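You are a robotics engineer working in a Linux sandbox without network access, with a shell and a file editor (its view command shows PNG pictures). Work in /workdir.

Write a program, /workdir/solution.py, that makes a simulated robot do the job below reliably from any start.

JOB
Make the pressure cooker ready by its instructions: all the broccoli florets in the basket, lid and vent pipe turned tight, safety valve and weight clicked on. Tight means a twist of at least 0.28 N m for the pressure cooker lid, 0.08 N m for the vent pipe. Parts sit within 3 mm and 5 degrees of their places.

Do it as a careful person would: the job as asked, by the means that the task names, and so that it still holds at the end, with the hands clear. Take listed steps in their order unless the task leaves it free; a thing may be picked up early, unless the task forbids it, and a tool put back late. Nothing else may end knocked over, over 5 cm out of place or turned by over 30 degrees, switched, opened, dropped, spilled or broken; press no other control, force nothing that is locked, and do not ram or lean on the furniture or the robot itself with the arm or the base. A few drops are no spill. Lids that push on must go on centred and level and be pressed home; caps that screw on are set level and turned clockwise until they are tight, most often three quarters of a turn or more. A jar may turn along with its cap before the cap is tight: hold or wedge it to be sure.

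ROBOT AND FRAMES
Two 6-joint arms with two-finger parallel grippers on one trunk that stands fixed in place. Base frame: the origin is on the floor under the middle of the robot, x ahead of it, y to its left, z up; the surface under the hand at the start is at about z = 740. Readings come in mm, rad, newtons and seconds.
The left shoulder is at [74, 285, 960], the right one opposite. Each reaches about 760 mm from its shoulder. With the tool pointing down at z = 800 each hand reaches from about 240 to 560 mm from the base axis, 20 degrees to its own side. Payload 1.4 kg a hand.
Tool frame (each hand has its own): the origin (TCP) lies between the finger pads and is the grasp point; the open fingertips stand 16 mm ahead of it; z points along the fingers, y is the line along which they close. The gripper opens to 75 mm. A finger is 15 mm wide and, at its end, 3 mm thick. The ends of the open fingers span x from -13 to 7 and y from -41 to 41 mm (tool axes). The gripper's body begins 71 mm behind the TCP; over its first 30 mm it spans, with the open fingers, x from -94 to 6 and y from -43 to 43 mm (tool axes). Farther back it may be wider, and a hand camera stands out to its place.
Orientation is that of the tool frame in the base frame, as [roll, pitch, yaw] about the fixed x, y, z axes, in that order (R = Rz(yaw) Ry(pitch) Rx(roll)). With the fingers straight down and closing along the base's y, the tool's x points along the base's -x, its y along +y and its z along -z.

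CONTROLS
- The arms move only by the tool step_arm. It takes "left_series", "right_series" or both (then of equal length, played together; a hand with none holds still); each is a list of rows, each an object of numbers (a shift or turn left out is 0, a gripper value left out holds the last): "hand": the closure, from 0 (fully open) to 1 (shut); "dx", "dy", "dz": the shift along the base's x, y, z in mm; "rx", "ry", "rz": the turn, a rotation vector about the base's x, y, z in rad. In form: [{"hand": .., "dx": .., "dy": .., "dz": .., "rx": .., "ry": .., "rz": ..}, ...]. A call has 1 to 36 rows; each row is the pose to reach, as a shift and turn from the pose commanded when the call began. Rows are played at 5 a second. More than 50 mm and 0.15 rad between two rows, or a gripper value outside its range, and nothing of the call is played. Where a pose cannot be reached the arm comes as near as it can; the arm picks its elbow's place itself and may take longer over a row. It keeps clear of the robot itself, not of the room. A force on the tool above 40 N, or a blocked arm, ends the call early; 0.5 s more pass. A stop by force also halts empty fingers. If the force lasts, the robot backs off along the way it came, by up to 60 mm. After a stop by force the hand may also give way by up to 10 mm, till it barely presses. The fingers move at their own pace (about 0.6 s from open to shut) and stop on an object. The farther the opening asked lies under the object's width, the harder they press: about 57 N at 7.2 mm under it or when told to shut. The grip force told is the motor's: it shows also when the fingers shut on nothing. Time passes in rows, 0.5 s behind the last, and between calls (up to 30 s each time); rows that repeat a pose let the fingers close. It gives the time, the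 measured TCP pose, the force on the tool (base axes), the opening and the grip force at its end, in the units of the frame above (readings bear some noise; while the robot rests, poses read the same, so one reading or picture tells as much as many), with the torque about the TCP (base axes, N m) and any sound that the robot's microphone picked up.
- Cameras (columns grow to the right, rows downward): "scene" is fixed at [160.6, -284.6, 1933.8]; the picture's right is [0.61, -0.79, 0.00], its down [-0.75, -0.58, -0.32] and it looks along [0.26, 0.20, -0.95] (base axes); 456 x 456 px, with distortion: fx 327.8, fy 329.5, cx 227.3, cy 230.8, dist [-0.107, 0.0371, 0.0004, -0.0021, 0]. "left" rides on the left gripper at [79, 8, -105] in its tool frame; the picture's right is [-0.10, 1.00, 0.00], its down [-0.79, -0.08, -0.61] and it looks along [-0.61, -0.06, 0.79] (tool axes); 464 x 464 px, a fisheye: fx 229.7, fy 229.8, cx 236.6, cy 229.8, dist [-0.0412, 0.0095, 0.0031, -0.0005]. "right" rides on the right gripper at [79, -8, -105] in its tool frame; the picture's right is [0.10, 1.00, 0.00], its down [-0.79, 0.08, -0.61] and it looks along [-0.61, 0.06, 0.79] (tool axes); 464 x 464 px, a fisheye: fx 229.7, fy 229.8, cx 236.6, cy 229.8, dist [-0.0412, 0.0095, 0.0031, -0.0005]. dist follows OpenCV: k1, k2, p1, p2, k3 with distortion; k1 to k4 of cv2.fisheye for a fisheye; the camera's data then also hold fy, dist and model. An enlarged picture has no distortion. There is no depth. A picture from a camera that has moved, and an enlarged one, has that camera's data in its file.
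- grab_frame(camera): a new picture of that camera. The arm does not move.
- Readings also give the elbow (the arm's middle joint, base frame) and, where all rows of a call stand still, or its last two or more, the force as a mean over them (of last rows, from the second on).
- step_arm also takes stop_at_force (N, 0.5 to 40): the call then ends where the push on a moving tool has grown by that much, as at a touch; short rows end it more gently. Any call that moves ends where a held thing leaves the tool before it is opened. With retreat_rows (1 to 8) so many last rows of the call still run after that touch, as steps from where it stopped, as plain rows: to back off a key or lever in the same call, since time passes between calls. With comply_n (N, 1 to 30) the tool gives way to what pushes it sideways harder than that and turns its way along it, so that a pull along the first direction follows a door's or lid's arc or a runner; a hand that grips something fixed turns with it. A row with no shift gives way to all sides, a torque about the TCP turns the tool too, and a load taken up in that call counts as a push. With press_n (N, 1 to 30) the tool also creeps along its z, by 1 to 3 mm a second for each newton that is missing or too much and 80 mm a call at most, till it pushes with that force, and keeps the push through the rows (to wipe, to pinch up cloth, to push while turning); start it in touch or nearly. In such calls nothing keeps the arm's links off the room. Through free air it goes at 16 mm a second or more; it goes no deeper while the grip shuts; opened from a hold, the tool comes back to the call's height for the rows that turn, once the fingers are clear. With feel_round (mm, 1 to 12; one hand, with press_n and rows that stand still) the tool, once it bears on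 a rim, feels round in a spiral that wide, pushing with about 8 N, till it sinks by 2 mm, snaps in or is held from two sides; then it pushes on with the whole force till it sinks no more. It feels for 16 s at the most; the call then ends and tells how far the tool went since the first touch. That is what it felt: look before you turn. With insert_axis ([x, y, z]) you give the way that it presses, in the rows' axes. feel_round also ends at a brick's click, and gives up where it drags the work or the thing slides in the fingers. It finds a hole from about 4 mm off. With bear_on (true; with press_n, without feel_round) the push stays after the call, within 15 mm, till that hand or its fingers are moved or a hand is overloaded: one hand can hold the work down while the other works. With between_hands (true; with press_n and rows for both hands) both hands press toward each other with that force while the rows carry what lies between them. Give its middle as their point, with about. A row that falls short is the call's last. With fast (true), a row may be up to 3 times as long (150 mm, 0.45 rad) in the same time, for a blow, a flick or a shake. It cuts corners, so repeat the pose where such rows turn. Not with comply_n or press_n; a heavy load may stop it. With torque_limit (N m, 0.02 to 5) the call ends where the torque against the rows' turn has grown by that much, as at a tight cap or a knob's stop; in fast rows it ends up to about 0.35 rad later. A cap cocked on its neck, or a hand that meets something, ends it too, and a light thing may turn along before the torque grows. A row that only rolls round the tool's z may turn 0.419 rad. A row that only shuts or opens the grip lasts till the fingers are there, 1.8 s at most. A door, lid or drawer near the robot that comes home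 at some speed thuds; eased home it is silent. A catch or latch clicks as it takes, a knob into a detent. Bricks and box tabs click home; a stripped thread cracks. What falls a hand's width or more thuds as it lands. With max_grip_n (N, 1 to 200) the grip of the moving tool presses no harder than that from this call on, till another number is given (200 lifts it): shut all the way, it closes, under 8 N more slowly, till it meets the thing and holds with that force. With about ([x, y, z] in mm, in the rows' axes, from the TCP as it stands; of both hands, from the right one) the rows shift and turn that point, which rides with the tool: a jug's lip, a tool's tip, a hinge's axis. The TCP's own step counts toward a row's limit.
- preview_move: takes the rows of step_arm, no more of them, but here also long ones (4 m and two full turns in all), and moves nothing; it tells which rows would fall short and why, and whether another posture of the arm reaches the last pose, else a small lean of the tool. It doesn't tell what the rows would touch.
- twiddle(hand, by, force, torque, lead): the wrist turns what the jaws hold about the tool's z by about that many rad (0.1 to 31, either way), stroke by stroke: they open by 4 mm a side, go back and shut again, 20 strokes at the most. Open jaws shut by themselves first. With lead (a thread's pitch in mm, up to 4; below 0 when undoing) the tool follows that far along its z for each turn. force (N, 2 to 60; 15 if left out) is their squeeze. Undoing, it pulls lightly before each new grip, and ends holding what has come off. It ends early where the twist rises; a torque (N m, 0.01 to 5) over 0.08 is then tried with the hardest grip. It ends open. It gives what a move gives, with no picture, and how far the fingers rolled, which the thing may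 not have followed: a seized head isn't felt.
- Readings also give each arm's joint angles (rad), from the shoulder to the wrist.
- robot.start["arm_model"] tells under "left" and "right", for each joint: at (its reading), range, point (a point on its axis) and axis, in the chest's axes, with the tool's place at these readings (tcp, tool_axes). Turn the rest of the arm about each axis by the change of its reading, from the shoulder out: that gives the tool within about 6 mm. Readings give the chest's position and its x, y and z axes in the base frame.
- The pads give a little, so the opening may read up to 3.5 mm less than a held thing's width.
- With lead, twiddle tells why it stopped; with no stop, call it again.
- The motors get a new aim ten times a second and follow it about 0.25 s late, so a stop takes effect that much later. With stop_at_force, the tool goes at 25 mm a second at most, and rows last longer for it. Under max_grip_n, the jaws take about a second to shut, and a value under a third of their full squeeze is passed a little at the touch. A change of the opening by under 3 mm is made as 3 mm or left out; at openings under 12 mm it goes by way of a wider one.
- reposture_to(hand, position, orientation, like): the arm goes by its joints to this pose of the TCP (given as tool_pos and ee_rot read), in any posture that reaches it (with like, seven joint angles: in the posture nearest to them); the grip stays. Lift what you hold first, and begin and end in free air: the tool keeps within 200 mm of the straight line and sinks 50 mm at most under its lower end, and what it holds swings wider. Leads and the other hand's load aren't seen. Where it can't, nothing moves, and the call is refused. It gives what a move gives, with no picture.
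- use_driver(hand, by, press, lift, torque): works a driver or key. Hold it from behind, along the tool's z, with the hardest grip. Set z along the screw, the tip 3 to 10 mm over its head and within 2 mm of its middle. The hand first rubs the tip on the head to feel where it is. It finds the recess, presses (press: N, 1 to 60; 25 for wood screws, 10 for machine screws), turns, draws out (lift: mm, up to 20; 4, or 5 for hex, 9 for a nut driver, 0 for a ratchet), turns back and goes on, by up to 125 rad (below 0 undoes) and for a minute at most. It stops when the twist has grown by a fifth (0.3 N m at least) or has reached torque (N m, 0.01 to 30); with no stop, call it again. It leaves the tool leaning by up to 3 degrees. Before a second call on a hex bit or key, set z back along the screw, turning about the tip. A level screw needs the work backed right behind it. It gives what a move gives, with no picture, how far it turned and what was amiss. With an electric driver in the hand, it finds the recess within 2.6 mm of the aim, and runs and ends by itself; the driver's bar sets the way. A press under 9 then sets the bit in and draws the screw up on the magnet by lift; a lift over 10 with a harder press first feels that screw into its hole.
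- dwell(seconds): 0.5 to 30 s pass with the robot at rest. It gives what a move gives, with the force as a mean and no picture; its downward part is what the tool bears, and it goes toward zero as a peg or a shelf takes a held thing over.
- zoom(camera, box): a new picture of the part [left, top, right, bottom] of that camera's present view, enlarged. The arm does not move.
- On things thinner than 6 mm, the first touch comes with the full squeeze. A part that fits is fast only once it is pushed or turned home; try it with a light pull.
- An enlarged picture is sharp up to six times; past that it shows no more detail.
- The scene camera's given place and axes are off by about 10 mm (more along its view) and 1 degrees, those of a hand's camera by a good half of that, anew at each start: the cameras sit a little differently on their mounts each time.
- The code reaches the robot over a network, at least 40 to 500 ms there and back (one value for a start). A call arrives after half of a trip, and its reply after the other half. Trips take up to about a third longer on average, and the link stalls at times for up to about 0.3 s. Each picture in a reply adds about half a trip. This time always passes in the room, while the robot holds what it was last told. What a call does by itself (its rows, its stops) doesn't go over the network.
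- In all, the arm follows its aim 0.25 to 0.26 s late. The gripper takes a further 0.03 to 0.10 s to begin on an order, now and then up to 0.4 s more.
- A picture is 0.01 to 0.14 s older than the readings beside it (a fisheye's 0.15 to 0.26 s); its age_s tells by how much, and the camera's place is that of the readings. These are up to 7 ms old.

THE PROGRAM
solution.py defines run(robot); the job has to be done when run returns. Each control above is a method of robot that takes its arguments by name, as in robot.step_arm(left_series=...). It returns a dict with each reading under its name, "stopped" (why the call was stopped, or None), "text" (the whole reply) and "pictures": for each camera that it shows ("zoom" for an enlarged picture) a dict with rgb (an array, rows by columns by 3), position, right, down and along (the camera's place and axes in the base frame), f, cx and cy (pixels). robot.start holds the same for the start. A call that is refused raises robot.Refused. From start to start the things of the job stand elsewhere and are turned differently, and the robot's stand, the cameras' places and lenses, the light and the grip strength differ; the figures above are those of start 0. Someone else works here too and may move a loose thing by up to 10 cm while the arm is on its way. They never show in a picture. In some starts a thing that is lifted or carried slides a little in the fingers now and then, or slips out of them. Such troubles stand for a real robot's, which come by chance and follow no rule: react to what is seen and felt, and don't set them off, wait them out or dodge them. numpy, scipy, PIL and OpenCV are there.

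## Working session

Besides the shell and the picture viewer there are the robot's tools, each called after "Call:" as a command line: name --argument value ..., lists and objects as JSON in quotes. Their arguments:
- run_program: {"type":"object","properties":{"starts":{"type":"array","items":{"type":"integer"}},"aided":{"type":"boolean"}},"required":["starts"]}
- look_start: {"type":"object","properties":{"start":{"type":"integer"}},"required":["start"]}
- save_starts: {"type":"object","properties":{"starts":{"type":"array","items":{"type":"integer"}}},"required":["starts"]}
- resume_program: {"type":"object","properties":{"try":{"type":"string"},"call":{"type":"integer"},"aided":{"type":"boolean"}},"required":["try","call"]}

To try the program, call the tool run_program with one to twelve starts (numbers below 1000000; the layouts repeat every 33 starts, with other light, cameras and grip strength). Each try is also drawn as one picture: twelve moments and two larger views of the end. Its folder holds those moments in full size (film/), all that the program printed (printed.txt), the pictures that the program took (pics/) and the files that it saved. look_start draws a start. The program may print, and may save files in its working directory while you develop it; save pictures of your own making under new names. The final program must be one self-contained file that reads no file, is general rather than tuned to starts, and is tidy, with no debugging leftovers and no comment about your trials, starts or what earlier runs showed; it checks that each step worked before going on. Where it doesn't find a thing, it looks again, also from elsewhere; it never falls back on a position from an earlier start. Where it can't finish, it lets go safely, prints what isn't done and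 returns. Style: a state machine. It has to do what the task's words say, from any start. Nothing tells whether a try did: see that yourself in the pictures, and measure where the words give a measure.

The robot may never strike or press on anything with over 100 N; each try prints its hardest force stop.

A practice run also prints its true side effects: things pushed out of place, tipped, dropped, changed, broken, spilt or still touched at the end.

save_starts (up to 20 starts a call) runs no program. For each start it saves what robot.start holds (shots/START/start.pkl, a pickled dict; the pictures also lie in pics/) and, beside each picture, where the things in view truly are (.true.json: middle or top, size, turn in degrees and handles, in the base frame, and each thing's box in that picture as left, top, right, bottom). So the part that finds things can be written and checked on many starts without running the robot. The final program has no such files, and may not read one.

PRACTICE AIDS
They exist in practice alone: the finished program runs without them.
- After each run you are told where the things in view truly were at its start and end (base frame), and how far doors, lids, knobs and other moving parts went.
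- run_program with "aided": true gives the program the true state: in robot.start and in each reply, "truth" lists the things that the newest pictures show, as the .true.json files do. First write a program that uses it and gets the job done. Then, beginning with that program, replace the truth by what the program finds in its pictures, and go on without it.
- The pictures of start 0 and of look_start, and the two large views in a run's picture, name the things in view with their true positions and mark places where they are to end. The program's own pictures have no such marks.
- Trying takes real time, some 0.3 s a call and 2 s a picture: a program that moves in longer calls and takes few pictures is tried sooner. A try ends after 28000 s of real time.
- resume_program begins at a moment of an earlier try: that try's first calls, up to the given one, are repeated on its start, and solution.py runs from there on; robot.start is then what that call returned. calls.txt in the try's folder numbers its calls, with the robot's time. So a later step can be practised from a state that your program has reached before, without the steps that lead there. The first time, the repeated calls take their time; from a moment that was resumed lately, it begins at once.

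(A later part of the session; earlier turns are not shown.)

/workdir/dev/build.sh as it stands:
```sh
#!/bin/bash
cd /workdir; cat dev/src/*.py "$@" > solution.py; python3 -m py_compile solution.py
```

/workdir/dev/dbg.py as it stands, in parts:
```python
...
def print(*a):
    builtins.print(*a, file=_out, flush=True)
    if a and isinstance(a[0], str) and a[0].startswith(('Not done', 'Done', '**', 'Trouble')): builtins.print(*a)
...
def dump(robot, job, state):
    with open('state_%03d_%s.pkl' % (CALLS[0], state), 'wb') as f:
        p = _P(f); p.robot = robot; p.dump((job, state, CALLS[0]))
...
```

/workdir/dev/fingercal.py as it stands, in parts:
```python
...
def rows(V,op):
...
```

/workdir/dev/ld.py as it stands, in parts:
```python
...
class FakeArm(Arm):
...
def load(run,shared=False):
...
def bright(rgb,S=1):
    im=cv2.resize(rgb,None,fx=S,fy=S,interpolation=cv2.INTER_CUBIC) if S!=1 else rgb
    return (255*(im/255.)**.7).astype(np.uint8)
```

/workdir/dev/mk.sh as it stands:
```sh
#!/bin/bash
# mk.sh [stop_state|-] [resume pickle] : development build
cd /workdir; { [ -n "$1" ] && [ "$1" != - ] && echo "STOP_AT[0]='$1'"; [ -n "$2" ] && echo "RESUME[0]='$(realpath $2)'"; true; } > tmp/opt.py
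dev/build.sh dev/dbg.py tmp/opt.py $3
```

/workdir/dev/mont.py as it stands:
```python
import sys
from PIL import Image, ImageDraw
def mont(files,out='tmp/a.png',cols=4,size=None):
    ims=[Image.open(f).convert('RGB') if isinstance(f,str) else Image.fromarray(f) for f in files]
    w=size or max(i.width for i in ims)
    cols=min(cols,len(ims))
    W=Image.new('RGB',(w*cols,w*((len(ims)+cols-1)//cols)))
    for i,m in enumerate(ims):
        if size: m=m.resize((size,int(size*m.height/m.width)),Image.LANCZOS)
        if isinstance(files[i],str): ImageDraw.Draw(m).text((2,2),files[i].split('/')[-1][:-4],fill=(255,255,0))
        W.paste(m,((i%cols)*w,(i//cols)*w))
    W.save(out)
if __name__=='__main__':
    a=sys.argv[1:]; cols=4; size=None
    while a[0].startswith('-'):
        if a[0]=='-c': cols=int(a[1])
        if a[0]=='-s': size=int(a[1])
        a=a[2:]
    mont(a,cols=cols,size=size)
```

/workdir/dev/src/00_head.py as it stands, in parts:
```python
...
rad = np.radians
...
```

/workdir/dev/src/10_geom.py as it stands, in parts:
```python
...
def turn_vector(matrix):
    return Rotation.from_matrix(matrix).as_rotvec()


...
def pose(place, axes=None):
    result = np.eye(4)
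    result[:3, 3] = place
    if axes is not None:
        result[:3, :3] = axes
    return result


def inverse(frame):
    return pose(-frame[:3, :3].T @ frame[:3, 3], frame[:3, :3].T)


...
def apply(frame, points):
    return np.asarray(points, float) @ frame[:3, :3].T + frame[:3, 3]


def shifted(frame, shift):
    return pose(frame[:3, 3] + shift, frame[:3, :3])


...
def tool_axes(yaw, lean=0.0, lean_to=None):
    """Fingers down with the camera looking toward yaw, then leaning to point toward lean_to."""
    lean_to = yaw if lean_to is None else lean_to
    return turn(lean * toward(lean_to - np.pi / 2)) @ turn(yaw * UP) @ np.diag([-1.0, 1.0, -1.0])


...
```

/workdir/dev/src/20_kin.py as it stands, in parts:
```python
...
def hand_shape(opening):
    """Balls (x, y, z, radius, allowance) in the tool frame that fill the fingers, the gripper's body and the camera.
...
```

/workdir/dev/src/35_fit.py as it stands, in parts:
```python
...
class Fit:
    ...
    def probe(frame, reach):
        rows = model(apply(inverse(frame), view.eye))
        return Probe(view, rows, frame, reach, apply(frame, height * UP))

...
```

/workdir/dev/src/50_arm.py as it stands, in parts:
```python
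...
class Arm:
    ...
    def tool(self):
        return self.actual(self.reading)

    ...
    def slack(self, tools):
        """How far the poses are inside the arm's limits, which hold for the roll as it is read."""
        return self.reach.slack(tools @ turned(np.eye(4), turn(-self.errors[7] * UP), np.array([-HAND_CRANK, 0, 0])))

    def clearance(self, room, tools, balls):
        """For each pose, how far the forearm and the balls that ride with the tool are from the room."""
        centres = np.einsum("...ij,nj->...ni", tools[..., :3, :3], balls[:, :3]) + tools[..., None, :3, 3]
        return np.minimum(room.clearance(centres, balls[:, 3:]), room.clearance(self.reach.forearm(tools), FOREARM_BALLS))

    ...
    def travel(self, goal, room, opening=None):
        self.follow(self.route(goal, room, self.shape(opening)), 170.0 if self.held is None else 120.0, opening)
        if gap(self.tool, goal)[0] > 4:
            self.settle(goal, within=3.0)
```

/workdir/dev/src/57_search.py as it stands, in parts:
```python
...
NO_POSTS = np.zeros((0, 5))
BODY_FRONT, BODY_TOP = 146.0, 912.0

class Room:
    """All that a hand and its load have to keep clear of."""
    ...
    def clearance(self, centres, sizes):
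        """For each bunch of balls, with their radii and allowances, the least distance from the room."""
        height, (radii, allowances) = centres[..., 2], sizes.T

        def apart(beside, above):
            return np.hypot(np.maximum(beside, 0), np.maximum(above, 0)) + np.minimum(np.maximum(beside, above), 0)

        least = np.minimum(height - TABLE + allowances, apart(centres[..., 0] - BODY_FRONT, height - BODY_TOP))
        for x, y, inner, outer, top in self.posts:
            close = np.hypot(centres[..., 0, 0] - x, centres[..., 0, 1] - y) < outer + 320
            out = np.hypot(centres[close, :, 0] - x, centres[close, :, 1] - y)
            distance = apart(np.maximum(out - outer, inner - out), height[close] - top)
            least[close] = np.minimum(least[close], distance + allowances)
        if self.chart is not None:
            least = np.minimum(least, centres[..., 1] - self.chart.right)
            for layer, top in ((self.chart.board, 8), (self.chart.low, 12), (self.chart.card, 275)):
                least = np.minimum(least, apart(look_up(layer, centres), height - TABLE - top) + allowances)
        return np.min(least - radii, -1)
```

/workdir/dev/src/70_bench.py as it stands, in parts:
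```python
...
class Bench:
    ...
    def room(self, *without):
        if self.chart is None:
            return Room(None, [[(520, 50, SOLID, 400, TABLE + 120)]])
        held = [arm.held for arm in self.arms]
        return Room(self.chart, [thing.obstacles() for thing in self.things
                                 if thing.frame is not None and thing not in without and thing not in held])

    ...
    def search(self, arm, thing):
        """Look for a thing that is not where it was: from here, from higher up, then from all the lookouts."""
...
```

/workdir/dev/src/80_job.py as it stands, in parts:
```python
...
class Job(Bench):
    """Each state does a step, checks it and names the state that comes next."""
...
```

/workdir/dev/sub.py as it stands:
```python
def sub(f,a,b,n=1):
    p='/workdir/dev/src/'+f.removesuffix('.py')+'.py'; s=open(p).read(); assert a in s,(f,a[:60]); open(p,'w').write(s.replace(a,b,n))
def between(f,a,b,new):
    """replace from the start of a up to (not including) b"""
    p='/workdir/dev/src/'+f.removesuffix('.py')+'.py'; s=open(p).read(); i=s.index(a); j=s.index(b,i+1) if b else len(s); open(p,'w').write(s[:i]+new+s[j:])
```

View /workdir/tmp/a.png

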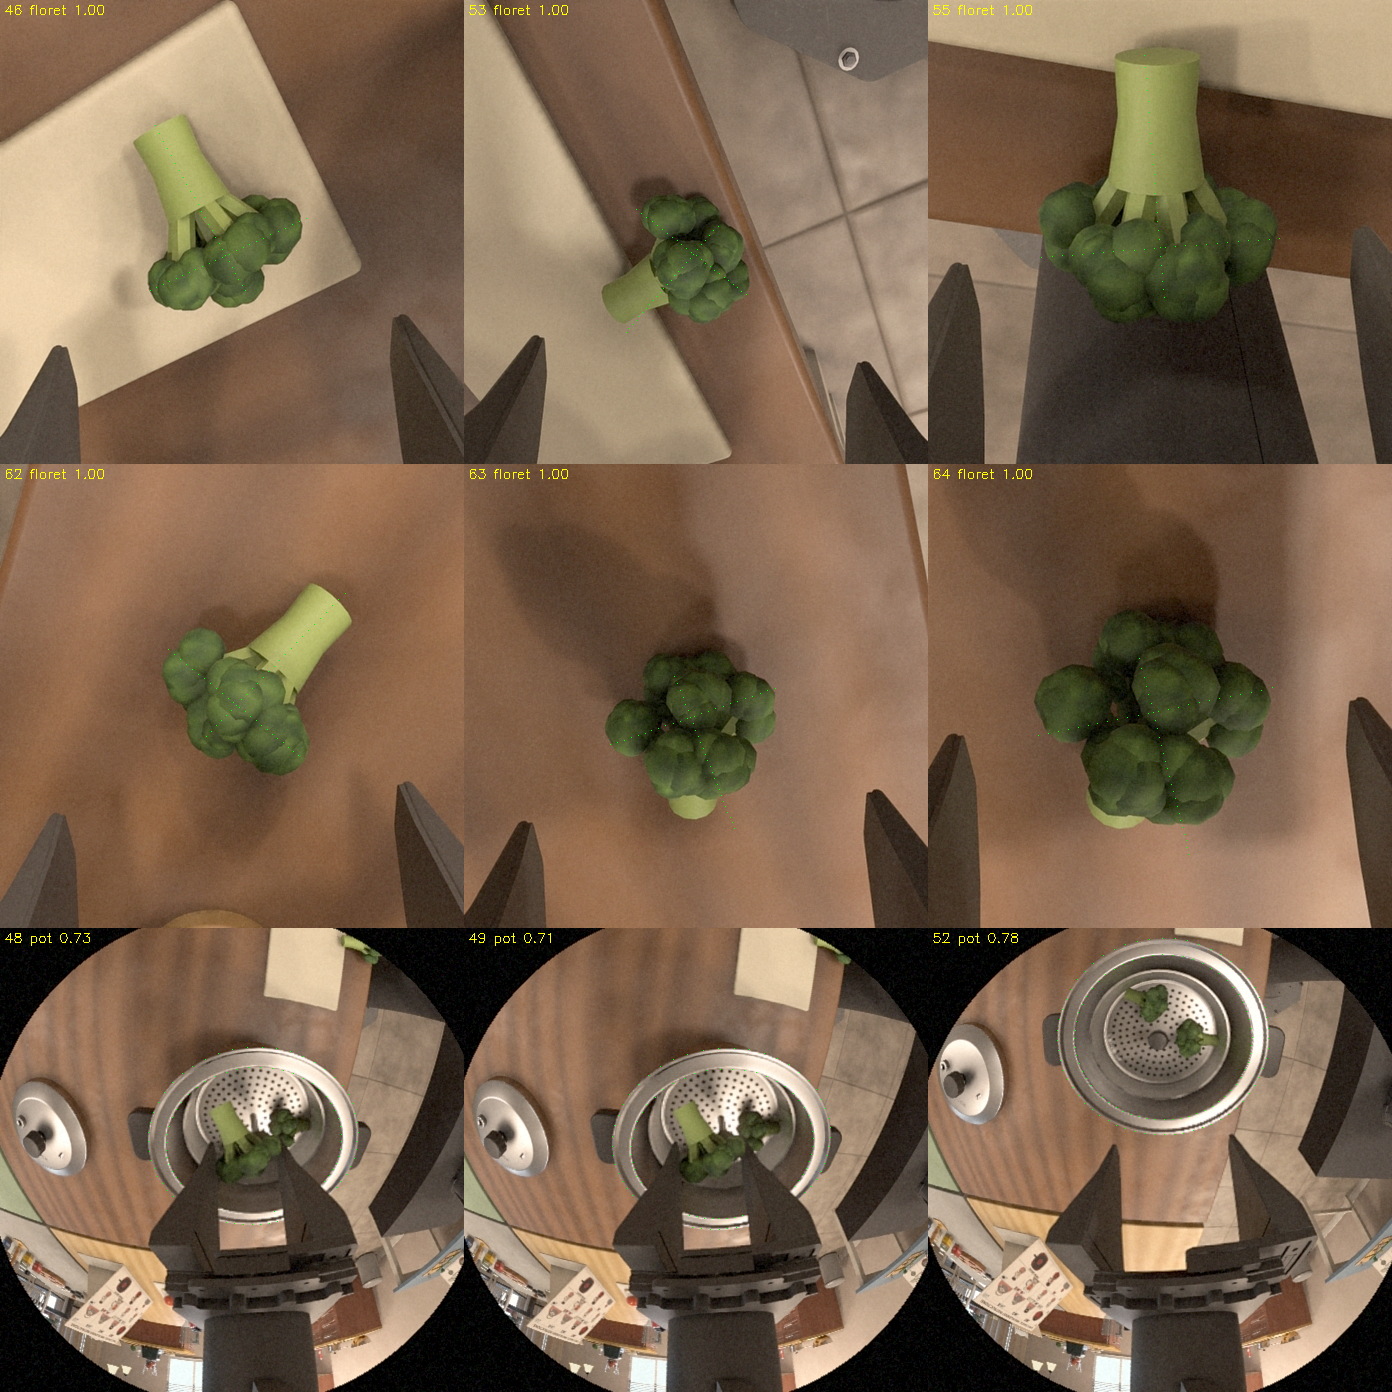

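```bash
cd /workdir && cat > tmp/f1.py <<'E'
import pickle,glob,numpy as np
np.set_printoptions(precision=1,suppress=True,linewidth=200)
for r in sorted(glob.glob('runs/02[24]_start*')):
    L=pickle.load(open(r+'/log.pkl','rb')); print(r)
    last=None
    for i,e in enumerate(L):
        if e['tag'] not in('put_florets','put_ring','put_basket','put_trivet') or not e['truth']: continue
        T=e['truth']; g=lambda n:[t for t in T if t['name'].split()[-1]==n]
        if not g('pot'): continue
        p=np.array(g('pot')[0]['centre'])
        s=''
        for n in('trivet','basket'):
            for t in g(n):
                d=np.array(t['centre'])-p
                if np.hypot(*d[:2])<20 and d[2]<20: s+=' %s %s t%d'%(n,d,t['tilt'])
        for t in g('floret'):
            d=np.array(t['centre'])-p
            if np.hypot(*d[:2])<80 and d[2]>40:
                a=np.radians(t['yaw']+90); s+='  HELD r%.0f off%.0f t%d z%.0f'%(np.hypot(*d[:2]),(np.degrees(a-np.arctan2(-d[1],-d[0]))+180)%360-180,t['tilt'],d[2])
        if s!=last and s: print('  ',i,e['tag'],s)
        last=s
E
python3 tmp/f1.py | cut -c1-170
```

```text
runs/022_start11
   79 put_trivet  trivet [  1.   0. -39.] t0
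   85 put_basket  trivet [  1.   0. -39.] t0 basket [ 1.  0. 11.] t0
   89 put_florets  trivet [  1.   0. -39.] t0 basket [ 1.  0. 11.] t0  HELD r46 off10 t0 z95
   90 put_florets  trivet [  1.   0. -39.] t0 basket [ 1.  0. 11.] t0  HELD r46 off13 t1 z86
   91 put_florets  trivet [  1.   0. -39.] t0 basket [ 1.  0. 11.] t0  HELD r46 off11 t0 z85
   92 put_florets  trivet [  1.   0. -39.] t0 basket [ 0.  0. 11.] t0
   96 put_florets  trivet [  1.   0. -39.] t0 basket [ 0.  0. 11.] t0  HELD r44 off12 t2 z95
   97 put_florets  trivet [  1.   0. -39.] t0 basket [ 0.  0. 11.] t0  HELD r45 off12 t1 z85
   98 put_florets  trivet [  1.   0. -39.] t0 basket [ 0. -1. 11.] t0
   102 put_florets  trivet [  1.   0. -39.] t0 basket [ 0. -1. 11.] t0  HELD r46 off1 t4 z96
   103 put_florets  trivet [  1.   0. -39.] t0 basket [ 0. -1. 11.] t0  HELD r45 off0 t5 z86
   104 put_florets  trivet [  1.   1. -39.] t0 basket [ 1.  3. 11.] t0
   115 put_ring  trivet [  1.   0. -39.] t0 basket [ 1.  2. 11.] t0
runs/022_start2
   35 put_trivet  trivet [  0.  -2. -39.] t0
   55 put_basket  trivet [  0.  -2. -39.] t0 basket [-1.  1. 11.] t0
   59 put_florets  trivet [  0.  -2. -39.] t0 basket [-1.  1. 11.] t0  HELD r45 off6 t0 z93
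   60 put_florets  trivet [  0.  -2. -39.] t0 basket [-1.  1. 11.] t0
   64 put_florets  trivet [  0.  -2. -39.] t0 basket [-1.  1. 11.] t0  HELD r42 off16 t2 z95
   65 put_florets  trivet [  0.  -2. -39.] t0 basket [-1.  1. 11.] t0  HELD r42 off13 t1 z87
   66 put_florets  trivet [  0.  -2. -39.] t0 basket [-1.  1. 11.] t0  HELD r44 off14 t1 z86
   67 put_florets  trivet [  0.  -2. -39.] t0 basket [ 1. -1. 11.] t0
   73 put_florets  trivet [  0.  -2. -39.] t0 basket [ 1. -1. 11.] t0  HELD r43 off-3 t0 z95
   74 put_florets  trivet [  0.  -2. -39.] t0 basket [ 1. -1. 11.] t0  HELD r46 off-7 t1 z87
   75 put_florets  trivet [  0.  -2. -39.] t0 basket [ 1.  2. 11.] t0
runs/022_start33
   38 put_trivet  trivet [ -1.  -1. -39.] t0
   45 put_basket  trivet [ -1.  -1. -39.] t0 basket [-1. -1. 11.] t0
   46 put_basket  trivet [ -1.  -1. -39.] t0 basket [-1.  0. 11.] t0
   50 put_florets  trivet [ -1.  -1. -39.] t0 basket [-1.  0. 11.] t0  HELD r45 off5 t5 z94
   51 put_florets  trivet [ -1.  -1. -39.] t0 basket [-1.  0. 11.] t0  HELD r44 off9 t5 z86
   52 put_florets  trivet [ -1.  -1. -39.] t0 basket [-1.  0. 11.] t0  HELD r44 off7 t5 z87
   53 put_florets  trivet [ -1.  -1. -39.] t0 basket [-3.  0. 11.] t0
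   57 put_florets  trivet [ -1.  -1. -39.] t0 basket [-3.  0. 11.] t0  HELD r43 off5 t1 z96
   58 put_florets  trivet [ -1.  -1. -39.] t0 basket [-3.  0. 11.] t0  HELD r45 off4 t1 z87
   60 put_florets  trivet [ -1.  -1. -39.] t0 basket [ 4.  1. 11.] t0
   64 put_florets  trivet [ -1.  -1. -39.] t0 basket [ 4.  1. 11.] t0  HELD r45 off25 t48 z95
   65 put_florets  trivet [ -1.  -1. -39.] t0 basket [ 4.  1. 11.] t0  HELD r45 off28 t48 z86
   66 put_florets  trivet [ -1.  -1. -39.] t0 basket [ 4.  1. 11.] t0
runs/022_start8
   43 put_trivet  trivet [  3.  -2. -39.] t0
   49 put_basket  trivet [  3.  -2. -39.] t0 basket [ 2. -1. 11.] t0
   55 put_florets  trivet [  3.  -2. -39.] t0 basket [ 2. -1. 11.] t0  HELD r45 off7 t2 z94
   56 put_florets  trivet [  3.  -2. -39.] t0 basket [ 1. -1. 11.] t0
   60 put_florets  trivet [  3.  -2. -39.] t0 basket [ 1. -1. 11.] t0  HELD r42 off14 t1 z94
   61 put_florets  trivet [  3.  -2. -39.] t0 basket [ 1. -1. 11.] t0  HELD r44 off12 t1 z87
   62 put_florets  trivet [  3.  -2. -39.] t0 basket [ 1. -1. 11.] t0
runs/024_start1
   37 put_trivet  trivet [ -2.   0. -39.] t0
   38 put_trivet  trivet [ -4.  -1. -39.] t0
   45 put_basket  trivet [ -4.  -1. -39.] t0 basket [-3. -1. 11.] t0
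   46 put_basket  trivet [ -3.  -1. -39.] t0 basket [ 1. -1. 11.] t0
   47 put_basket  trivet [ -3.  -1. -39.] t0 basket [-1.  2. 11.] t0
   51 put_florets  trivet [ -3.  -1. -39.] t0 basket [-1.  2. 11.] t0  HELD r46 off8 t2 z92
   52 put_florets  trivet [ -3.  -1. -39.] t0 basket [-1.  2. 11.] t0
   56 put_florets  trivet [ -3.  -1. -39.] t0 basket [-1.  2. 11.] t0  HELD r43 off16 t1 z94
   57 put_florets  trivet [ -3.  -1. -39.] t0 basket [-1.  1. 11.] t0
   61 put_florets  trivet [ -3.  -1. -39.] t0 basket [-1.  1. 11.] t0  HELD r41 off-2 t1 z97
   62 put_florets  trivet [ -3.  -1. -39.] t0 basket [-1.  1. 11.] t0  HELD r46 off-2 t1 z87
   63 put_florets  trivet [ -3.  -1. -39.] t0 basket [ 0.  3. 11.] t0
runs/024_start3
   34 put_trivet  trivet [ -1.  -1. -39.] t0
   35 put_trivet  trivet [  1.  -1. -39.] t0
   40 put_basket  trivet [  1.  -1. -39.] t0 basket [-1. -1. 11.] t0
   44 put_florets  trivet [  1.  -1. -39.] t0 basket [-1. -1. 11.] t0  HELD r44 off6 t0 z94
   45 put_florets  trivet [  1.  -1. -39.] t0 basket [-1. -1. 11.] t0
   49 put_florets  trivet [  1.  -1. -39.] t0 basket [-1. -1. 11.] t0  HELD r43 off11 t2 z91
   50 put_florets  trivet [  1.  -1. -39.] t0 basket [-1. -1. 11.] t0  HELD r44 off8 t2 z86
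   51 put_florets  trivet [  1.  -1. -39.] t0 basket [-1. -1. 11.] t0  HELD r45 off9 t2 z85
   52 put_florets  trivet [  1.  -1. -39.] t0 basket [ 1. -2. 11.] t0
   56 put_florets  trivet [  1.  -1. -39.] t0 basket [ 1. -2. 11.] t0  HELD r41 off6 t1 z96
   57 put_florets  trivet [  1.  -1. -39.] t0 basket [ 1. -2. 11.] t0  HELD r43 off4 t1 z85
   58 put_florets  trivet [  1.  -1. -39.] t0 basket [ 1. -2. 11.] t0
   68 put_ring  trivet [  1.  -1. -39.] t0 basket [ 1. -1. 11.] t0
runs/024_start4
   31 put_trivet  trivet [ -1.   0. -39.] t0
   32 put_trivet  trivet [  0.   0. -39.] t0
   38 put_basket  trivet [  0.   0. -39.] t0 basket [-1.  0. 11.] t0
   42 put_florets  trivet [  0.   0. -39.] t0 basket [-1.  0. 11.] t0  HELD r49 off3 t2 z94
   43 put_florets  trivet [  0.   0. -39.] t0 basket [-1.  0. 11.] t0  HELD r46 off8 t1 z85
   44 put_florets  trivet [  0.   0. -39.] t0 basket [-3.  0. 11.] t0
   48 put_florets  trivet [  0.   0. -39.] t0 basket [-3.  0. 11.] t0  HELD r44 off11 t1 z95
   49 put_florets  trivet [  0.   0. -39.] t0 basket [-3.  0. 11.] t0  HELD r45 off5 t1 z86
   50 put_florets  trivet [  0.   0. -39.] t0 basket [-3.  0. 11.] t0  HELD r47 off7 t1 z87
   52 put_florets  trivet [  0.   0. -39.] t0 basket [ 4.  2. 11.] t0
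runs/024_start41
   39 put_trivet  trivet [ -3.  -3. -39.] t0
   40 put_trivet  trivet [ -1.   2. -39.] t0
   41 put_trivet  trivet [  0.  -1. -39.] t0
   47 put_basket  trivet [  0.  -1. -39.] t0 basket [-1.  1. 11.] t0
   55 put_florets  trivet [  0.  -1. -39.] t0 basket [-1.  1. 11.] t0  HELD r45 off8 t1 z95
   56 put_florets  trivet [  0.  -1. -39.] t0 basket [-1.  1. 11.] t0  HELD r45 off6 t1 z85
   57 put_florets  trivet [  0.  -1. -39.] t0 basket [-3.  1. 11.] t0
   61 put_florets  trivet [  0.  -1. -39.] t0 basket [-3.  1. 11.] t0  HELD r44 off11 t0 z95
   62 put_florets  trivet [  0.  -1. -39.] t0 basket [-1. -1. 11.] t0
   66 put_florets  trivet [  0.  -1. -39.] t0 basket [-1. -1. 11.] t0  HELD r41 off2 t1 z95
   67 put_florets  trivet [  0.  -1. -39.] t0 basket [-1. -1. 11.] t0  HELD r45 off-0 t1 z86
   68 put_florets  trivet [  0.  -1. -39.] t0 basket [ 1.  4. 11.] t0
runs/024_start5
   36 put_trivet  trivet [ -1.  -5. -39.] t0
   37 put_trivet  trivet [ -1.  -3. -39.] t0
   38 put_trivet  trivet [ -1.  -1. -39.] t0
   44 put_basket  trivet [ -1.  -1. -39.] t0 basket [-1.  1. 11.] t0
   45 put_basket  trivet [ -1.  -2. -39.] t0 basket [ 0.  1. 11.] t0
   49 put_florets  trivet [ -1.  -2. -39.] t0 basket [ 0.  1. 11.] t0  HELD r44 off9 t4 z94
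   50 put_florets  trivet [ -1.  -2. -39.] t0 basket [ 0.  1. 11.] t0  HELD r44 off9 t4 z84
   51 put_florets  trivet [ -1.  -2. -39.] t0 basket [-1.  1. 11.] t0
   55 put_florets  trivet [ -1.  -2. -39.] t0 basket [-1.  1. 11.] t0  HELD r45 off14 t1 z94
   56 put_florets  trivet [ -1.  -2. -39.] t0 basket [ 0. -2. 11.] t0
   60 put_florets  trivet [ -1.  -2. -39.] t0 basket [ 0. -2. 11.] t0  HELD r41 off3 t0 z94
   61 put_florets  trivet [ -1.  -2. -39.] t0 basket [ 0. -2. 11.] t0  HELD r44 off2 t1 z86
   62 put_florets  trivet [ -1.  -2. -39.] t0 basket [ 1.  1. 11.] t0
runs/024_start6
   49 put_trivet  trivet [ -2.   0. -39.] t0
   60 put_basket  trivet [ -2.   0. -39.] t0 basket [-2.  1. 11.] t0
   61 put_basket  trivet [ -2.   0. -39.] t0 basket [ 0.  0. 11.] t0
   65 put_florets  trivet [ -2.   0. -39.] t0 basket [ 0.  0. 11.] t0  HELD r46 off7 t1 z96
   66 put_florets  trivet [ -2.   0. -39.] t0 basket [-1.  0. 11.] t0
   70 put_florets  trivet [ -2.   0. -39.] t0 basket [-1.  0. 11.] t0  HELD r43 off12 t1 z98
   71 put_florets  trivet [ -2.   0. -39.] t0 basket [-1.  0. 11.] t0  HELD r43 off8 t1 z88
   73 put_florets  trivet [ -2.   0. -39.] t0 basket [ 0. -1. 11.] t0
   79 put_florets  trivet [ -2.   0. -39.] t0 basket [ 0. -1. 11.] t0  HELD r45 off-4 t1 z96
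   80 put_florets  trivet [ -2.   0. -39.] t0 basket [ 0. -1. 11.] t0  HELD r46 off-3 t1 z87
   81 put_florets  trivet [ -2.   0. -39.] t0 basket [ 1.  3. 11.] t0
```

```bash
cd /workdir
cat > tmp/f2.py <<'E'
exec(open('dev/ld.py').read())
ims=[]
for r,i in (('024_start1',38),('022_start8',43),('024_start5',38),('024_start4',52)):
    e=load(r)[i]; v=e['v']; f=[f for f in e['fits'] if f['name']=='pot'][0]
    u=f['pixels']; lo,hi=u.min(0),u.max(0); c=(lo+hi)/2; h=max(hi-lo)*.55; S=700;k=S/(2*h)
    M=np.array([[k,0,S/2-k*c[0]],[0,k,S/2-k*c[1]]]); ims.append(bright(cv2.warpAffine(v.rgb,M,(S,S),flags=cv2.INTER_CUBIC)))
    print(r,apply(inverse(f['frame']),v.eye),np.degrees(f['frame'][:2,2]))
cv2.imwrite('tmp/a.png',np.vstack([np.hstack(ims[:2]),np.hstack(ims[2:])])[...,::-1])
E
python3 tmp/f2.py
```

```text
024_start1 [-13.68 -19.72 301.12] [0.8 0.2]
022_start8 [  8.88 -13.37 291.71] [-2.3   0.12]
024_start5 [ -4.04 -25.8  302.95] [-0.29  0.84]
024_start4 [  3.72 -28.55 304.48] [-0.24  0.21]
```

View /workdir/tmp/a.png

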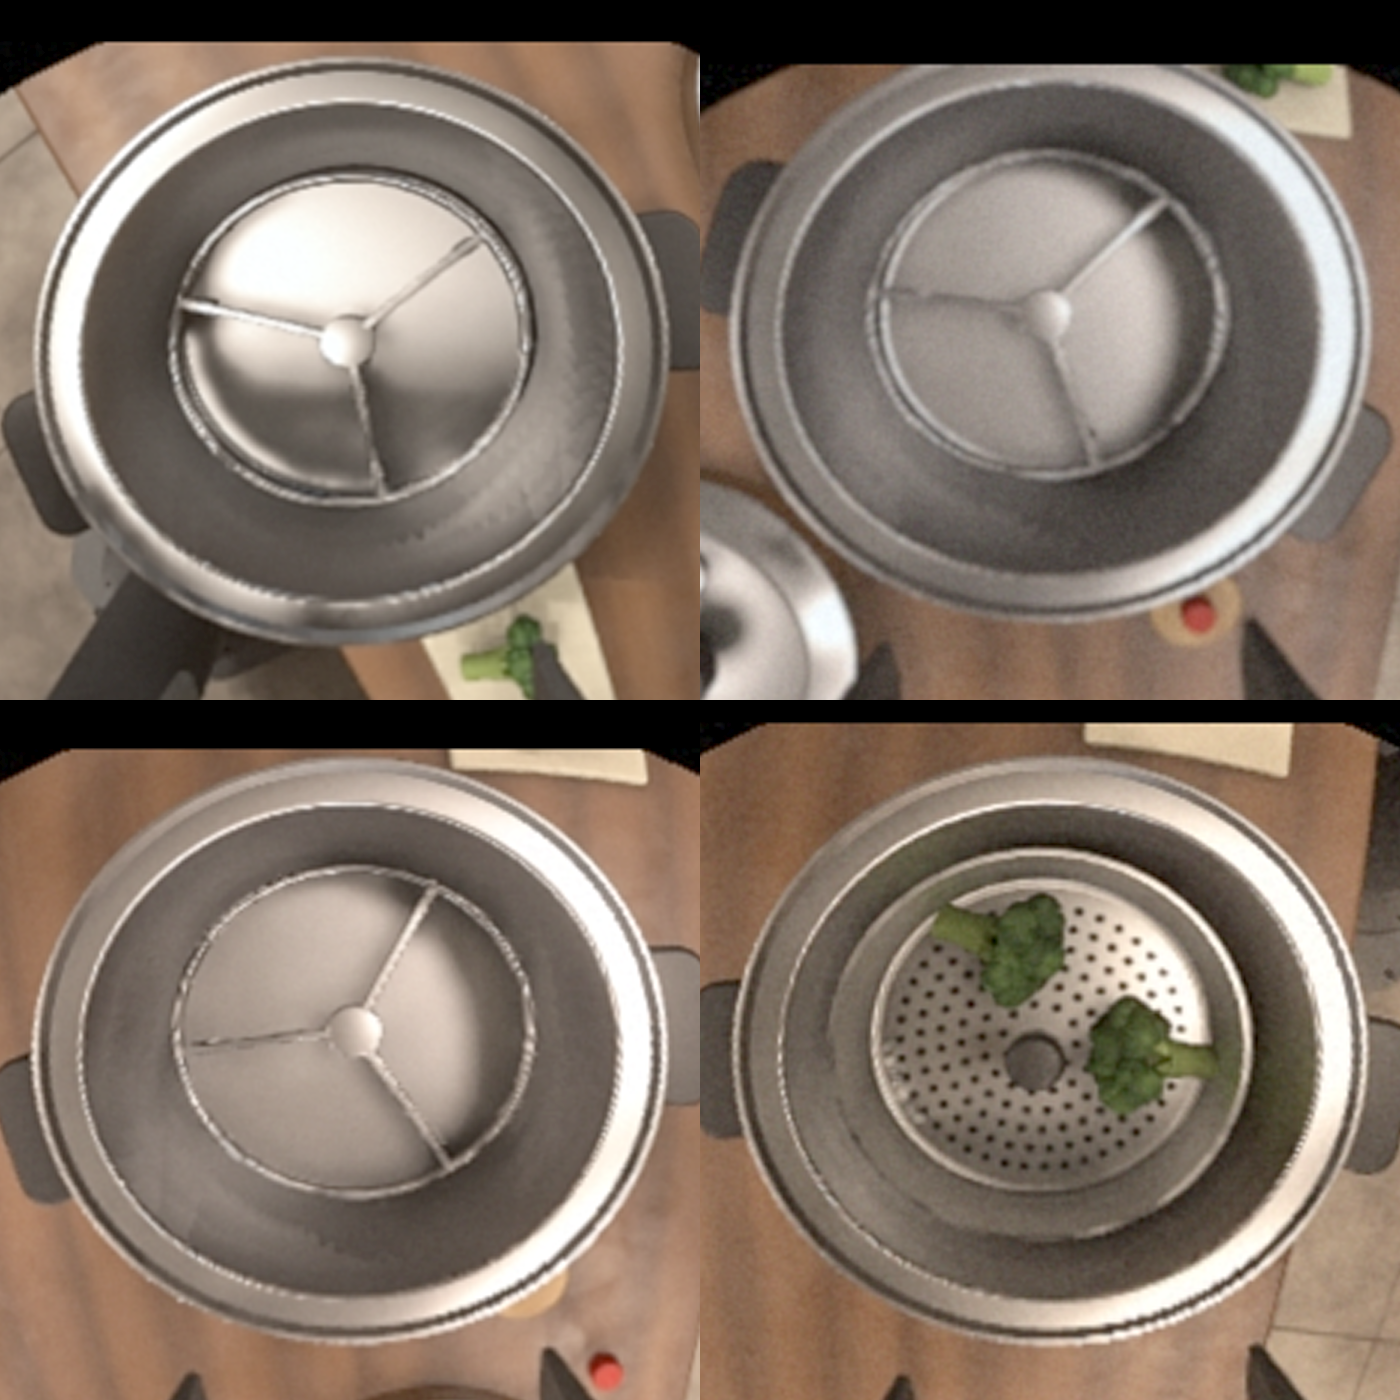

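```bash
cd /workdir && cat dev/e9.py; ls dev; cat runs/023_start8/debug.txt | head -40 | cut -c1-250
```

```text
def run(robot):
    job=Job(robot); arm=job.left
    out=[]
    for y in (-60,0,74,150,220):
      for z in (780,830,900):
        for lean,yaw in ((40,0),(0,0),(-30,180-70),(25,-60)):
            start=arm.reading; last=None
            rows=[]
            first=pose([380,y,z],tool_axes(rad(yaw),rad(lean)))
            tools=[shifted(first,[-d,0,0]) for d in range(0,180,5)]
            for t in tools:
                ch=np.r_[t[:3,3]-start[:3,3],turn_vector(t[:3,:3]@start[:3,:3].T)]
                rows.append(dict(zip(("dx","dy","dz","rx","ry","rz"),map(float,ch))))
            try: txt=robot.preview_move(left_series=rows)['text']
            except robot.Refused as r: txt='refused %s'%r
            m=re.search(r"row (\d+)[^;\n]*body",txt)
            if m:
                t=tools[int(m.group(1))-1]; b=hand_shape(75.); c=apply(t,b[:,:3]); i=np.argmin(c[:,0]-b[:,3])
                print(y,z,lean,yaw,'x',t[0,3],'ball',c[i],b[i,3],'slack %.0f'%arm.slack(t),'fore',arm.reach.forearm(t)[0])
            elif not out: out.append(1); print(txt[:600])
base.py
build.sh
cam.py
dbg.py
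e1.py
e2.py
e3.py
e4.py
e5.py
e6.py
e7.py
e8.py
e9.py
fingercal.py
geo.py
ld.py
mk.sh
mont.py
plot.py
prof.py
refit.py
see.py
src
sub.py
-60 780 40 0 x 315.0 ball [173.  -60.  812.3] 26.0 slack 74 fore [ 230.7  -36.6 1005.5]
every row is in reach
-60 780 25 -60 x 230.0 ball [165.6  51.5 847.9] 26.0 slack 92 fore [ 202.1   -6.2 1016.9]
-60 830 40 0 x 315.0 ball [173.  -60.  862.3] 26.0 slack 74 fore [ 230.7  -36.6 1055.5]
-60 830 25 -60 x 215.0 ball [150.6  51.5 897.9] 26.0 slack 95 fore [ 188.2   -5.8 1066.9]
0 780 40 0 x 315.0 ball [173.   -0.  812.3] 26.0 slack 77 fore [ 227.2   25.2 1004.1]
0 780 25 -60 x 230.0 ball [165.6 111.5 847.9] 26.0 slack 67 fore [ 199.9   52.8 1016.8]
0 830 40 0 x 315.0 ball [173.   -0.  862.3] 26.0 slack 77 fore [ 227.2   25.2 1054.1]
0 830 25 -60 x 215.0 ball [150.6 111.5 897.9] 26.0 slack 71 fore [ 186.    53.4 1066.8]
74 780 40 0 x 315.0 ball [173.   74.  812.3] 26.0 slack 53 fore [ 220.9  100.8 1001.8]
74 780 25 -60 x 230.0 ball [165.6 185.5 847.9] 26.0 slack 41 fore [ 196.2  124.1 1016.9]
74 830 40 0 x 315.0 ball [173.   74.  862.3] 26.0 slack 59 fore [ 220.9  100.8 1051.8]
74 830 25 -60 x 215.0 ball [150.6 185.5 897.9] 26.0 slack 45 fore [ 182.4  125.1 1066.8]
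150 780 40 0 x 315.0 ball [173.  150.  812.3] 26.0 slack 28 fore [211.5 175.5 998.4]
150 780 25 -60 x 230.0 ball [165.6 261.5 847.9] 26.0 slack 20 fore [ 192.3  194.  1017.6]
150 830 40 0 x 315.0 ball [173.  150.  862.3] 26.0 slack 35 fore [ 211.5  175.5 1048.4]
150 830 25 -60 x 215.0 ball [150.6 261.5 897.9] 26.0 slack 26 fore [ 177.9  195.4 1067.4]
220 780 40 0 x 315.0 ball [173.  220.  812.3] 26.0 slack 11 fore [201.3 238.1 995. ]
220 780 -30 110 x 250.0 ball [192.6 377.8 890.9] 40.0 slack 7 fore [203.3 333.7 975.3]
220 780 25 -60 x 230.0 ball [165.6 331.5 847.9] 26.0 slack 9 fore [ 192.   253.7 1019.5]
220 830 40 0 x 315.0 ball [173.  220.  862.3] 26.0 slack 19 fore [ 201.3  238.1 1045. ]
220 830 -30 110 x 255.0 ball [197.6 377.8 940.9] 40.0 slack 14 fore [ 208.   333.6 1025.3]
220 830 25 -60 x 215.0 ball [150.6 331.5 897.9] 26.0 slack -5 fore [ 176.7  254.7 1069.3]
220 900 40 0 x 230.0 ball [ 88.  220.  932.3] 26.0 slack -44 fore [ 126.4  245.5 1118.4]
```

```bash
cd /workdir && cat > dev/e10.py <<'E'
def run(robot):
    job=Job(robot); arm=job.left; rng=np.random.default_rng(0); out=[]
    arm.travel(arm.reach.tool([rad(-20),330,200,0.1,0,0]),job.room())
    while len(out)<420:
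        y,z=rng.uniform(-150,520),rng.uniform(755,830)
        lean=rng.choice([0,0,0,15,-15,30,45,-35]); yaw=rng.uniform(-180,180)
        first=pose([400,y,z],tool_axes(rad(yaw),rad(lean)))
        tools=np.array([shifted(first,[-d,0,0]) for d in range(0,180,5)])
        ok=arm.slack(tools)>0
        if not ok[:24].all(): continue
        start=arm.reading; rows=[]
        for t in tools:
            ch=np.r_[t[:3,3]-start[:3,3],turn_vector(t[:3,:3]@start[:3,:3].T)]
            rows.append(dict(zip(("dx","dy","dz","rx","ry","rz"),map(float,ch))))
        try: txt=robot.preview_move(left_series=rows)['text']
        except robot.Refused as r: txt='refused %s'%r
        out.append((tools,lean,yaw,txt))
    pickle.dump(out,open('probe.pkl','wb'))
E
dev/mk.sh - "" dev/e10.py
```

```text
(no output)
```

Call:
run_program --starts '[4]' --aided true

```text
start 4: the program ran to its end; ended at 179 s after 421 calls; force stops 0; side effects: none; picture: runs/025_start4/film.png
truly, at the start (base frame, mm): pressure cooker pot middle [520.0, 60.0, 797.0], turned -90.0 degrees; steamer trivet middle [377.0, 272.0, 752.0], turned -78.0 degrees; steamer basket middle [373.0, -147.0, 777.0], turned -89.0 degrees; broccoli floret middle [330.0, 135.0, 768.0], turned -90.0 degrees; broccoli floret middle [276.0, 70.0, 764.0], turned 106.0 degrees; broccoli floret middle [345.0, -25.0, 768.0], turned -169.0 degrees; sealing ring middle [586.0, -204.0, 759.0], turned -75.0 degrees; pressure cooker lid middle [720.0, 348.0, 769.0], turned 140.0 degrees; safety valve middle [522.0, 322.0, 750.0], turned 68.0 degrees; vent pipe middle [405.0, -336.0, 748.0], turned -108.0 degrees; pressure weight middle [353.0, -319.0, 756.0], turned 45.0 degrees; cream prep board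 middle [335.0, 60.0, 744.0], turned -90.0 degrees; long drying board middle [586.0, -204.0, 747.0], turned -75.0 degrees; valve holder middle [360.0, 410.0, 744.0], turned -90.0 degrees
truly, at the end (base frame, mm): pressure cooker pot middle [520.0, 60.0, 797.0], turned -90.0 degrees; steamer trivet middle [377.0, 272.0, 752.0], turned -78.0 degrees; steamer basket middle [373.0, -147.0, 777.0], turned -89.0 degrees; broccoli floret middle [330.0, 135.0, 768.0], turned -90.0 degrees; broccoli floret middle [276.0, 70.0, 764.0], turned 106.0 degrees; broccoli floret middle [345.0, -25.0, 768.0], turned -169.0 degrees; sealing ring middle [586.0, -204.0, 759.0], turned -75.0 degrees; pressure cooker lid middle [720.0, 348.0, 769.0], turned 140.0 degrees; safety valve middle [522.0, 322.0, 750.0], turned 68.0 degrees; vent pipe middle [405.0, -336.0, 748.0], turned -108.0 degrees; pressure weight middle [353.0, -319.0, 756.0], turned 45.0 degrees; cream prep board middle [335.0, 60.0, 744.0], turned -90.0 degrees; valve holder middle [360.0, 410.0, 744.0], turned -90.0 degrees; long drying board middle [586.0, -204.0, 747.0], turned -75.0 degrees
```

```bash
cd /workdir && cat > tmp/f3.py <<'E'
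exec(open('dev/ld.py').read())
import collections
P=pickle.load(open('runs/025_start4/probe.pkl','rb'))
c=collections.Counter(); 
for tools,lean,yaw,txt in P:
    for m in set(re.findall(r"row \d+: ([^;)]*)",txt)): c[re.sub(r'[\d.]+','#',m)]+=1
print(c); print([t for _,_,_,t in P if 'body' in t][0][:700])
arm=FakeArm('left',np.eye(4)); room=Room(None,[])
rows=[]
for tools,lean,yaw,txt in P:
    m=re.search(r"row (\d+): the arm would meet the robot's body",txt)
    if m:
        t=tools[int(m.group(1))-1]; b=hand_shape(75.); c=apply(t,b[:,:3]); 
        d=np.hypot(np.maximum(c[:,0]-146,0),np.maximum(c[:,2]-912,0))+np.minimum(np.maximum(c[:,0]-146,c[:,2]-912),0)-b[:,3]; i=d.argmin()
        rows.append((d[i],lean,yaw,t[:3,3],b[i,:4],c[i],arm.slack(t)))
rows.sort(key=lambda r:-r[0])
print(len(rows))
for r in rows[:25]+rows[25::8]: print('%.0f lean %d yaw %.0f'%r[:3],r[3].round(),r[4],r[5].round(),'%.0f'%r[6])
E
python3 tmp/f3.py
```

```text
Counter({"the arm would meet the robot's body": 137, 'the arm would meet the other arm': 27, 'joint # at its end (# is at the shoulder': 2})
left hand would fall short: row 30, 31, 32, 33, 34, 35, 36 (row 30: the arm would meet the robot's body; short by 7.0 mm and 0.0 rad; no clear posture reaches the last pose from here; it does with the tool turned by [0.192, 0.471, -0.087] rad about the base axes)
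137
23 lean 30 yaw -125 [240. 140. 760.] [-86.  -48.5 -70.    9. ] [178. 136. 864.] 31
22 lean 30 yaw -129 [240. -69. 767.] [-86.  -48.5 -70.    9. ] [177. -70. 871.] 78
19 lean -15 yaw -110 [255. 305. 776.] [-86.  -48.5 -70.    9. ] [174. 227. 822.] 23
19 lean -15 yaw -117 [265. 263. 775.] [ -90.    0. -180.   40.] [204. 144. 926.] 31
19 lean 0 yaw -128 [265. 220. 800.] [-86.  -48.5 -70.    9. ] [174. 182. 870.] 31
19 lean 0 yaw -137 [270.  14. 772.] [-86.  -48.5 -70.    9. ] [174.  -9. 842.] 63
19 lean 0 yaw -128 [265. 132. 767.] [-86.  -48.5 -70.    9. ] [174.  94. 837.] 58
18 lean 0 yaw 130 [265. 398. 773.] [-86.   48.5 -70.    9. ] [173. 433. 843.] 34
18 lean 0 yaw -141 [270.  47. 799.] [-86.  -48.5 -70.    9. ] [173.  30. 869.] 52
18 lean 0 yaw 108 [245. 323. 783.] [-86.   48.5 -70.    9. ] [173. 390. 853.] 26
18 lean 0 yaw 103 [240. 251. 767.] [-45.   57.5 -60.   10. ] [174. 282. 827.] 13
18 lean -15 yaw -116 [260. 313. 823.] [-86.  -48.5 -70.    9. ] [173. 243. 869.] 26
17 lean 0 yaw -108 [245.  27. 757.] [-86.  -48.5 -70.    9. ] [172. -39. 827.] 94
17 lean 0 yaw 132 [265. 406. 785.] [-86.   48.5 -70.    9. ] [172. 439. 855.] 34
17 lean 0 yaw -146 [270. 116. 770.] [-86.  -48.5 -70.    9. ] [172. 108. 840.] 29
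17 lean 0 yaw -109 [245. 208. 780.] [-86.  -48.5 -70.    9. ] [172. 142. 850.] 39
16 lean -15 yaw -101 [240. 271. 798.] [-45.  -57.5 -60.   10. ] [172. 224. 844.] 35
16 lean 0 yaw -119 [255. 204. 772.] [-86.  -48.5 -70.    9. ] [171. 152. 842.] 39
16 lean 30 yaw -104 [230. 271. 774.] [-45.  -57.5 -60.   10. ] [172. 277. 848.] 1
16 lean 0 yaw 114 [250. 308. 803.] [-86.   48.5 -70.    9. ] [171. 367. 873.] 25
16 lean 0 yaw 125 [260. 398. 764.] [-86.   48.5 -70.    9. ] [171. 440. 834.] 38
15 lean 0 yaw -110 [245. 140. 793.] [-86.  -48.5 -70.    9. ] [170.  75. 863.] 60
15 lean -15 yaw 114 [255. 339. 796.] [-86.   48.5 -70.    9. ] [170. 412. 841.] 33
14 lean 0 yaw -136 [265. 145. 783.] [-86.  -48.5 -70.    9. ] [169. 120. 853.] 41
13 lean -15 yaw -151 [280.  11. 828.] [-86.  -48.5 -70.    9. ] [168.   4. 873.] 49
12 lean 45 yaw 56 [265. 367. 808.] [  88.    0. -116.   26.] [184. 248. 828.] -8
10 lean 0 yaw -127 [255. 248. 809.] [-86.  -48.5 -70.    9. ] [165. 209. 879.] 23
8 lean 0 yaw 117 [245. 401. 784.] [-86.   48.5 -70.    9. ] [163. 456. 854.] 39
7 lean 15 yaw 76 [225. 301. 779.] [ -8.   61.5 -60.   10. ] [163. 309. 839.] 17
7 lean 15 yaw -80 [225. 400. 785.] [ -8.  -61.5 -60.   10. ] [163. 397. 845.] 0
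4 lean -35 yaw -108 [245. 239. 777.] [ -90.    0. -180.   40.] [190.  71. 873.] 55
2 lean 15 yaw 58 [235. 500. 775.] [  88.    0. -116.   26.] [174. 402. 864.] 51
0 lean -35 yaw -111 [250. 301. 775.] [ -90.    0. -180.   40.] [186. 136. 871.] 30
-1 lean 45 yaw -27 [300. 351. 762.] [  88.    0. -116.   26.] [171. 416. 781.] 8
-3 lean 0 yaw 113 [230. 292. 824.] [-86.   48.5 -70.    9. ] [152. 353. 894.] 21
-6 lean 15 yaw -150 [230.   2. 802.] [-86.  -48.5 -70.    9. ] [149.  11. 892.] 40
-10 lean 15 yaw -133 [225.  41. 813.] [-86.  -48.5 -70.    9. ] [145.  27. 902.] 65
-15 lean 45 yaw -55 [240. 427. 812.] [  88.    0. -116.   26.] [157. 545. 832.] -12
-26 lean -15 yaw 146 [240. 455. 799.] [-86.   48.5 -70.    9. ] [129. 471. 845.] 45
```

```bash
cd /workdir && cat > tmp/ed.py <<'E'
import sys; sys.path.insert(0,'/workdir/dev')
from sub import *
sub('57_search','BODY_FRONT, BODY_TOP = 146.0, 912.0','BODY_FRONT, BODY_TOP, BODY_BERTH = 147.0, 905.0, 29.0')
sub('57_search','''        least = np.minimum(height - TABLE + allowances, apart(centres[..., 0] - BODY_FRONT, height - BODY_TOP))
''','''        body = apart(centres[..., 0] - BODY_FRONT, height - BODY_TOP) - np.maximum(BODY_BERTH - radii, 0)
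        least = np.minimum(height - TABLE + allowances, body)
''')
E
python3 tmp/ed.py; cat > tmp/f3.py <<'E'
exec(open('dev/ld.py').read())
P=pickle.load(open('runs/025_start4/probe.pkl','rb'))
TABLE=0
arm=FakeArm('left',np.eye(4)); room=Room(None,[])
hit=[];free=[]
for tools,lean,yaw,txt in P:
    m=re.search(r"row (\d+): the arm would meet the robot's body",txt)
    if m: hit.append(arm.clearance(room,tools[int(m.group(1))-1][None],hand_shape(75.))[0])
    elif 'every row' in txt: free.append(arm.clearance(room,tools[-1][None],hand_shape(75.))[0])
print(np.percentile(hit,[0,10,25,50,75,90,100]),np.percentile(free,[0,10,25,50,75,90,100]))
print([(t[-1][:3,3].round(),l,round(y)) for t,l,y,x in P if 'other arm' in x][:8])
E
python3 tmp/f3.py
```

```text
[-57.04 -29.67 -15.52  -9.11  -3.55   0.2    8.18] [-94.94 -37.34 -17.41  -7.97   3.18  12.89  26.23]
[(array([ 225., -148.,  819.]), np.int64(-35), -168), (array([225., -59., 809.]), np.int64(30), 9), (array([225., -55., 805.]), np.int64(0), -120), (array([225., -65., 809.]), np.int64(0), -111), (array([225., -94., 779.]), np.int64(45), -10), (array([ 225., -103.,  818.]), np.int64(45), -39), (array([225.,  -6., 819.]), np.int64(0), -127), (array([ 225., -109.,  800.]), np.int64(-35), -161)]
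```

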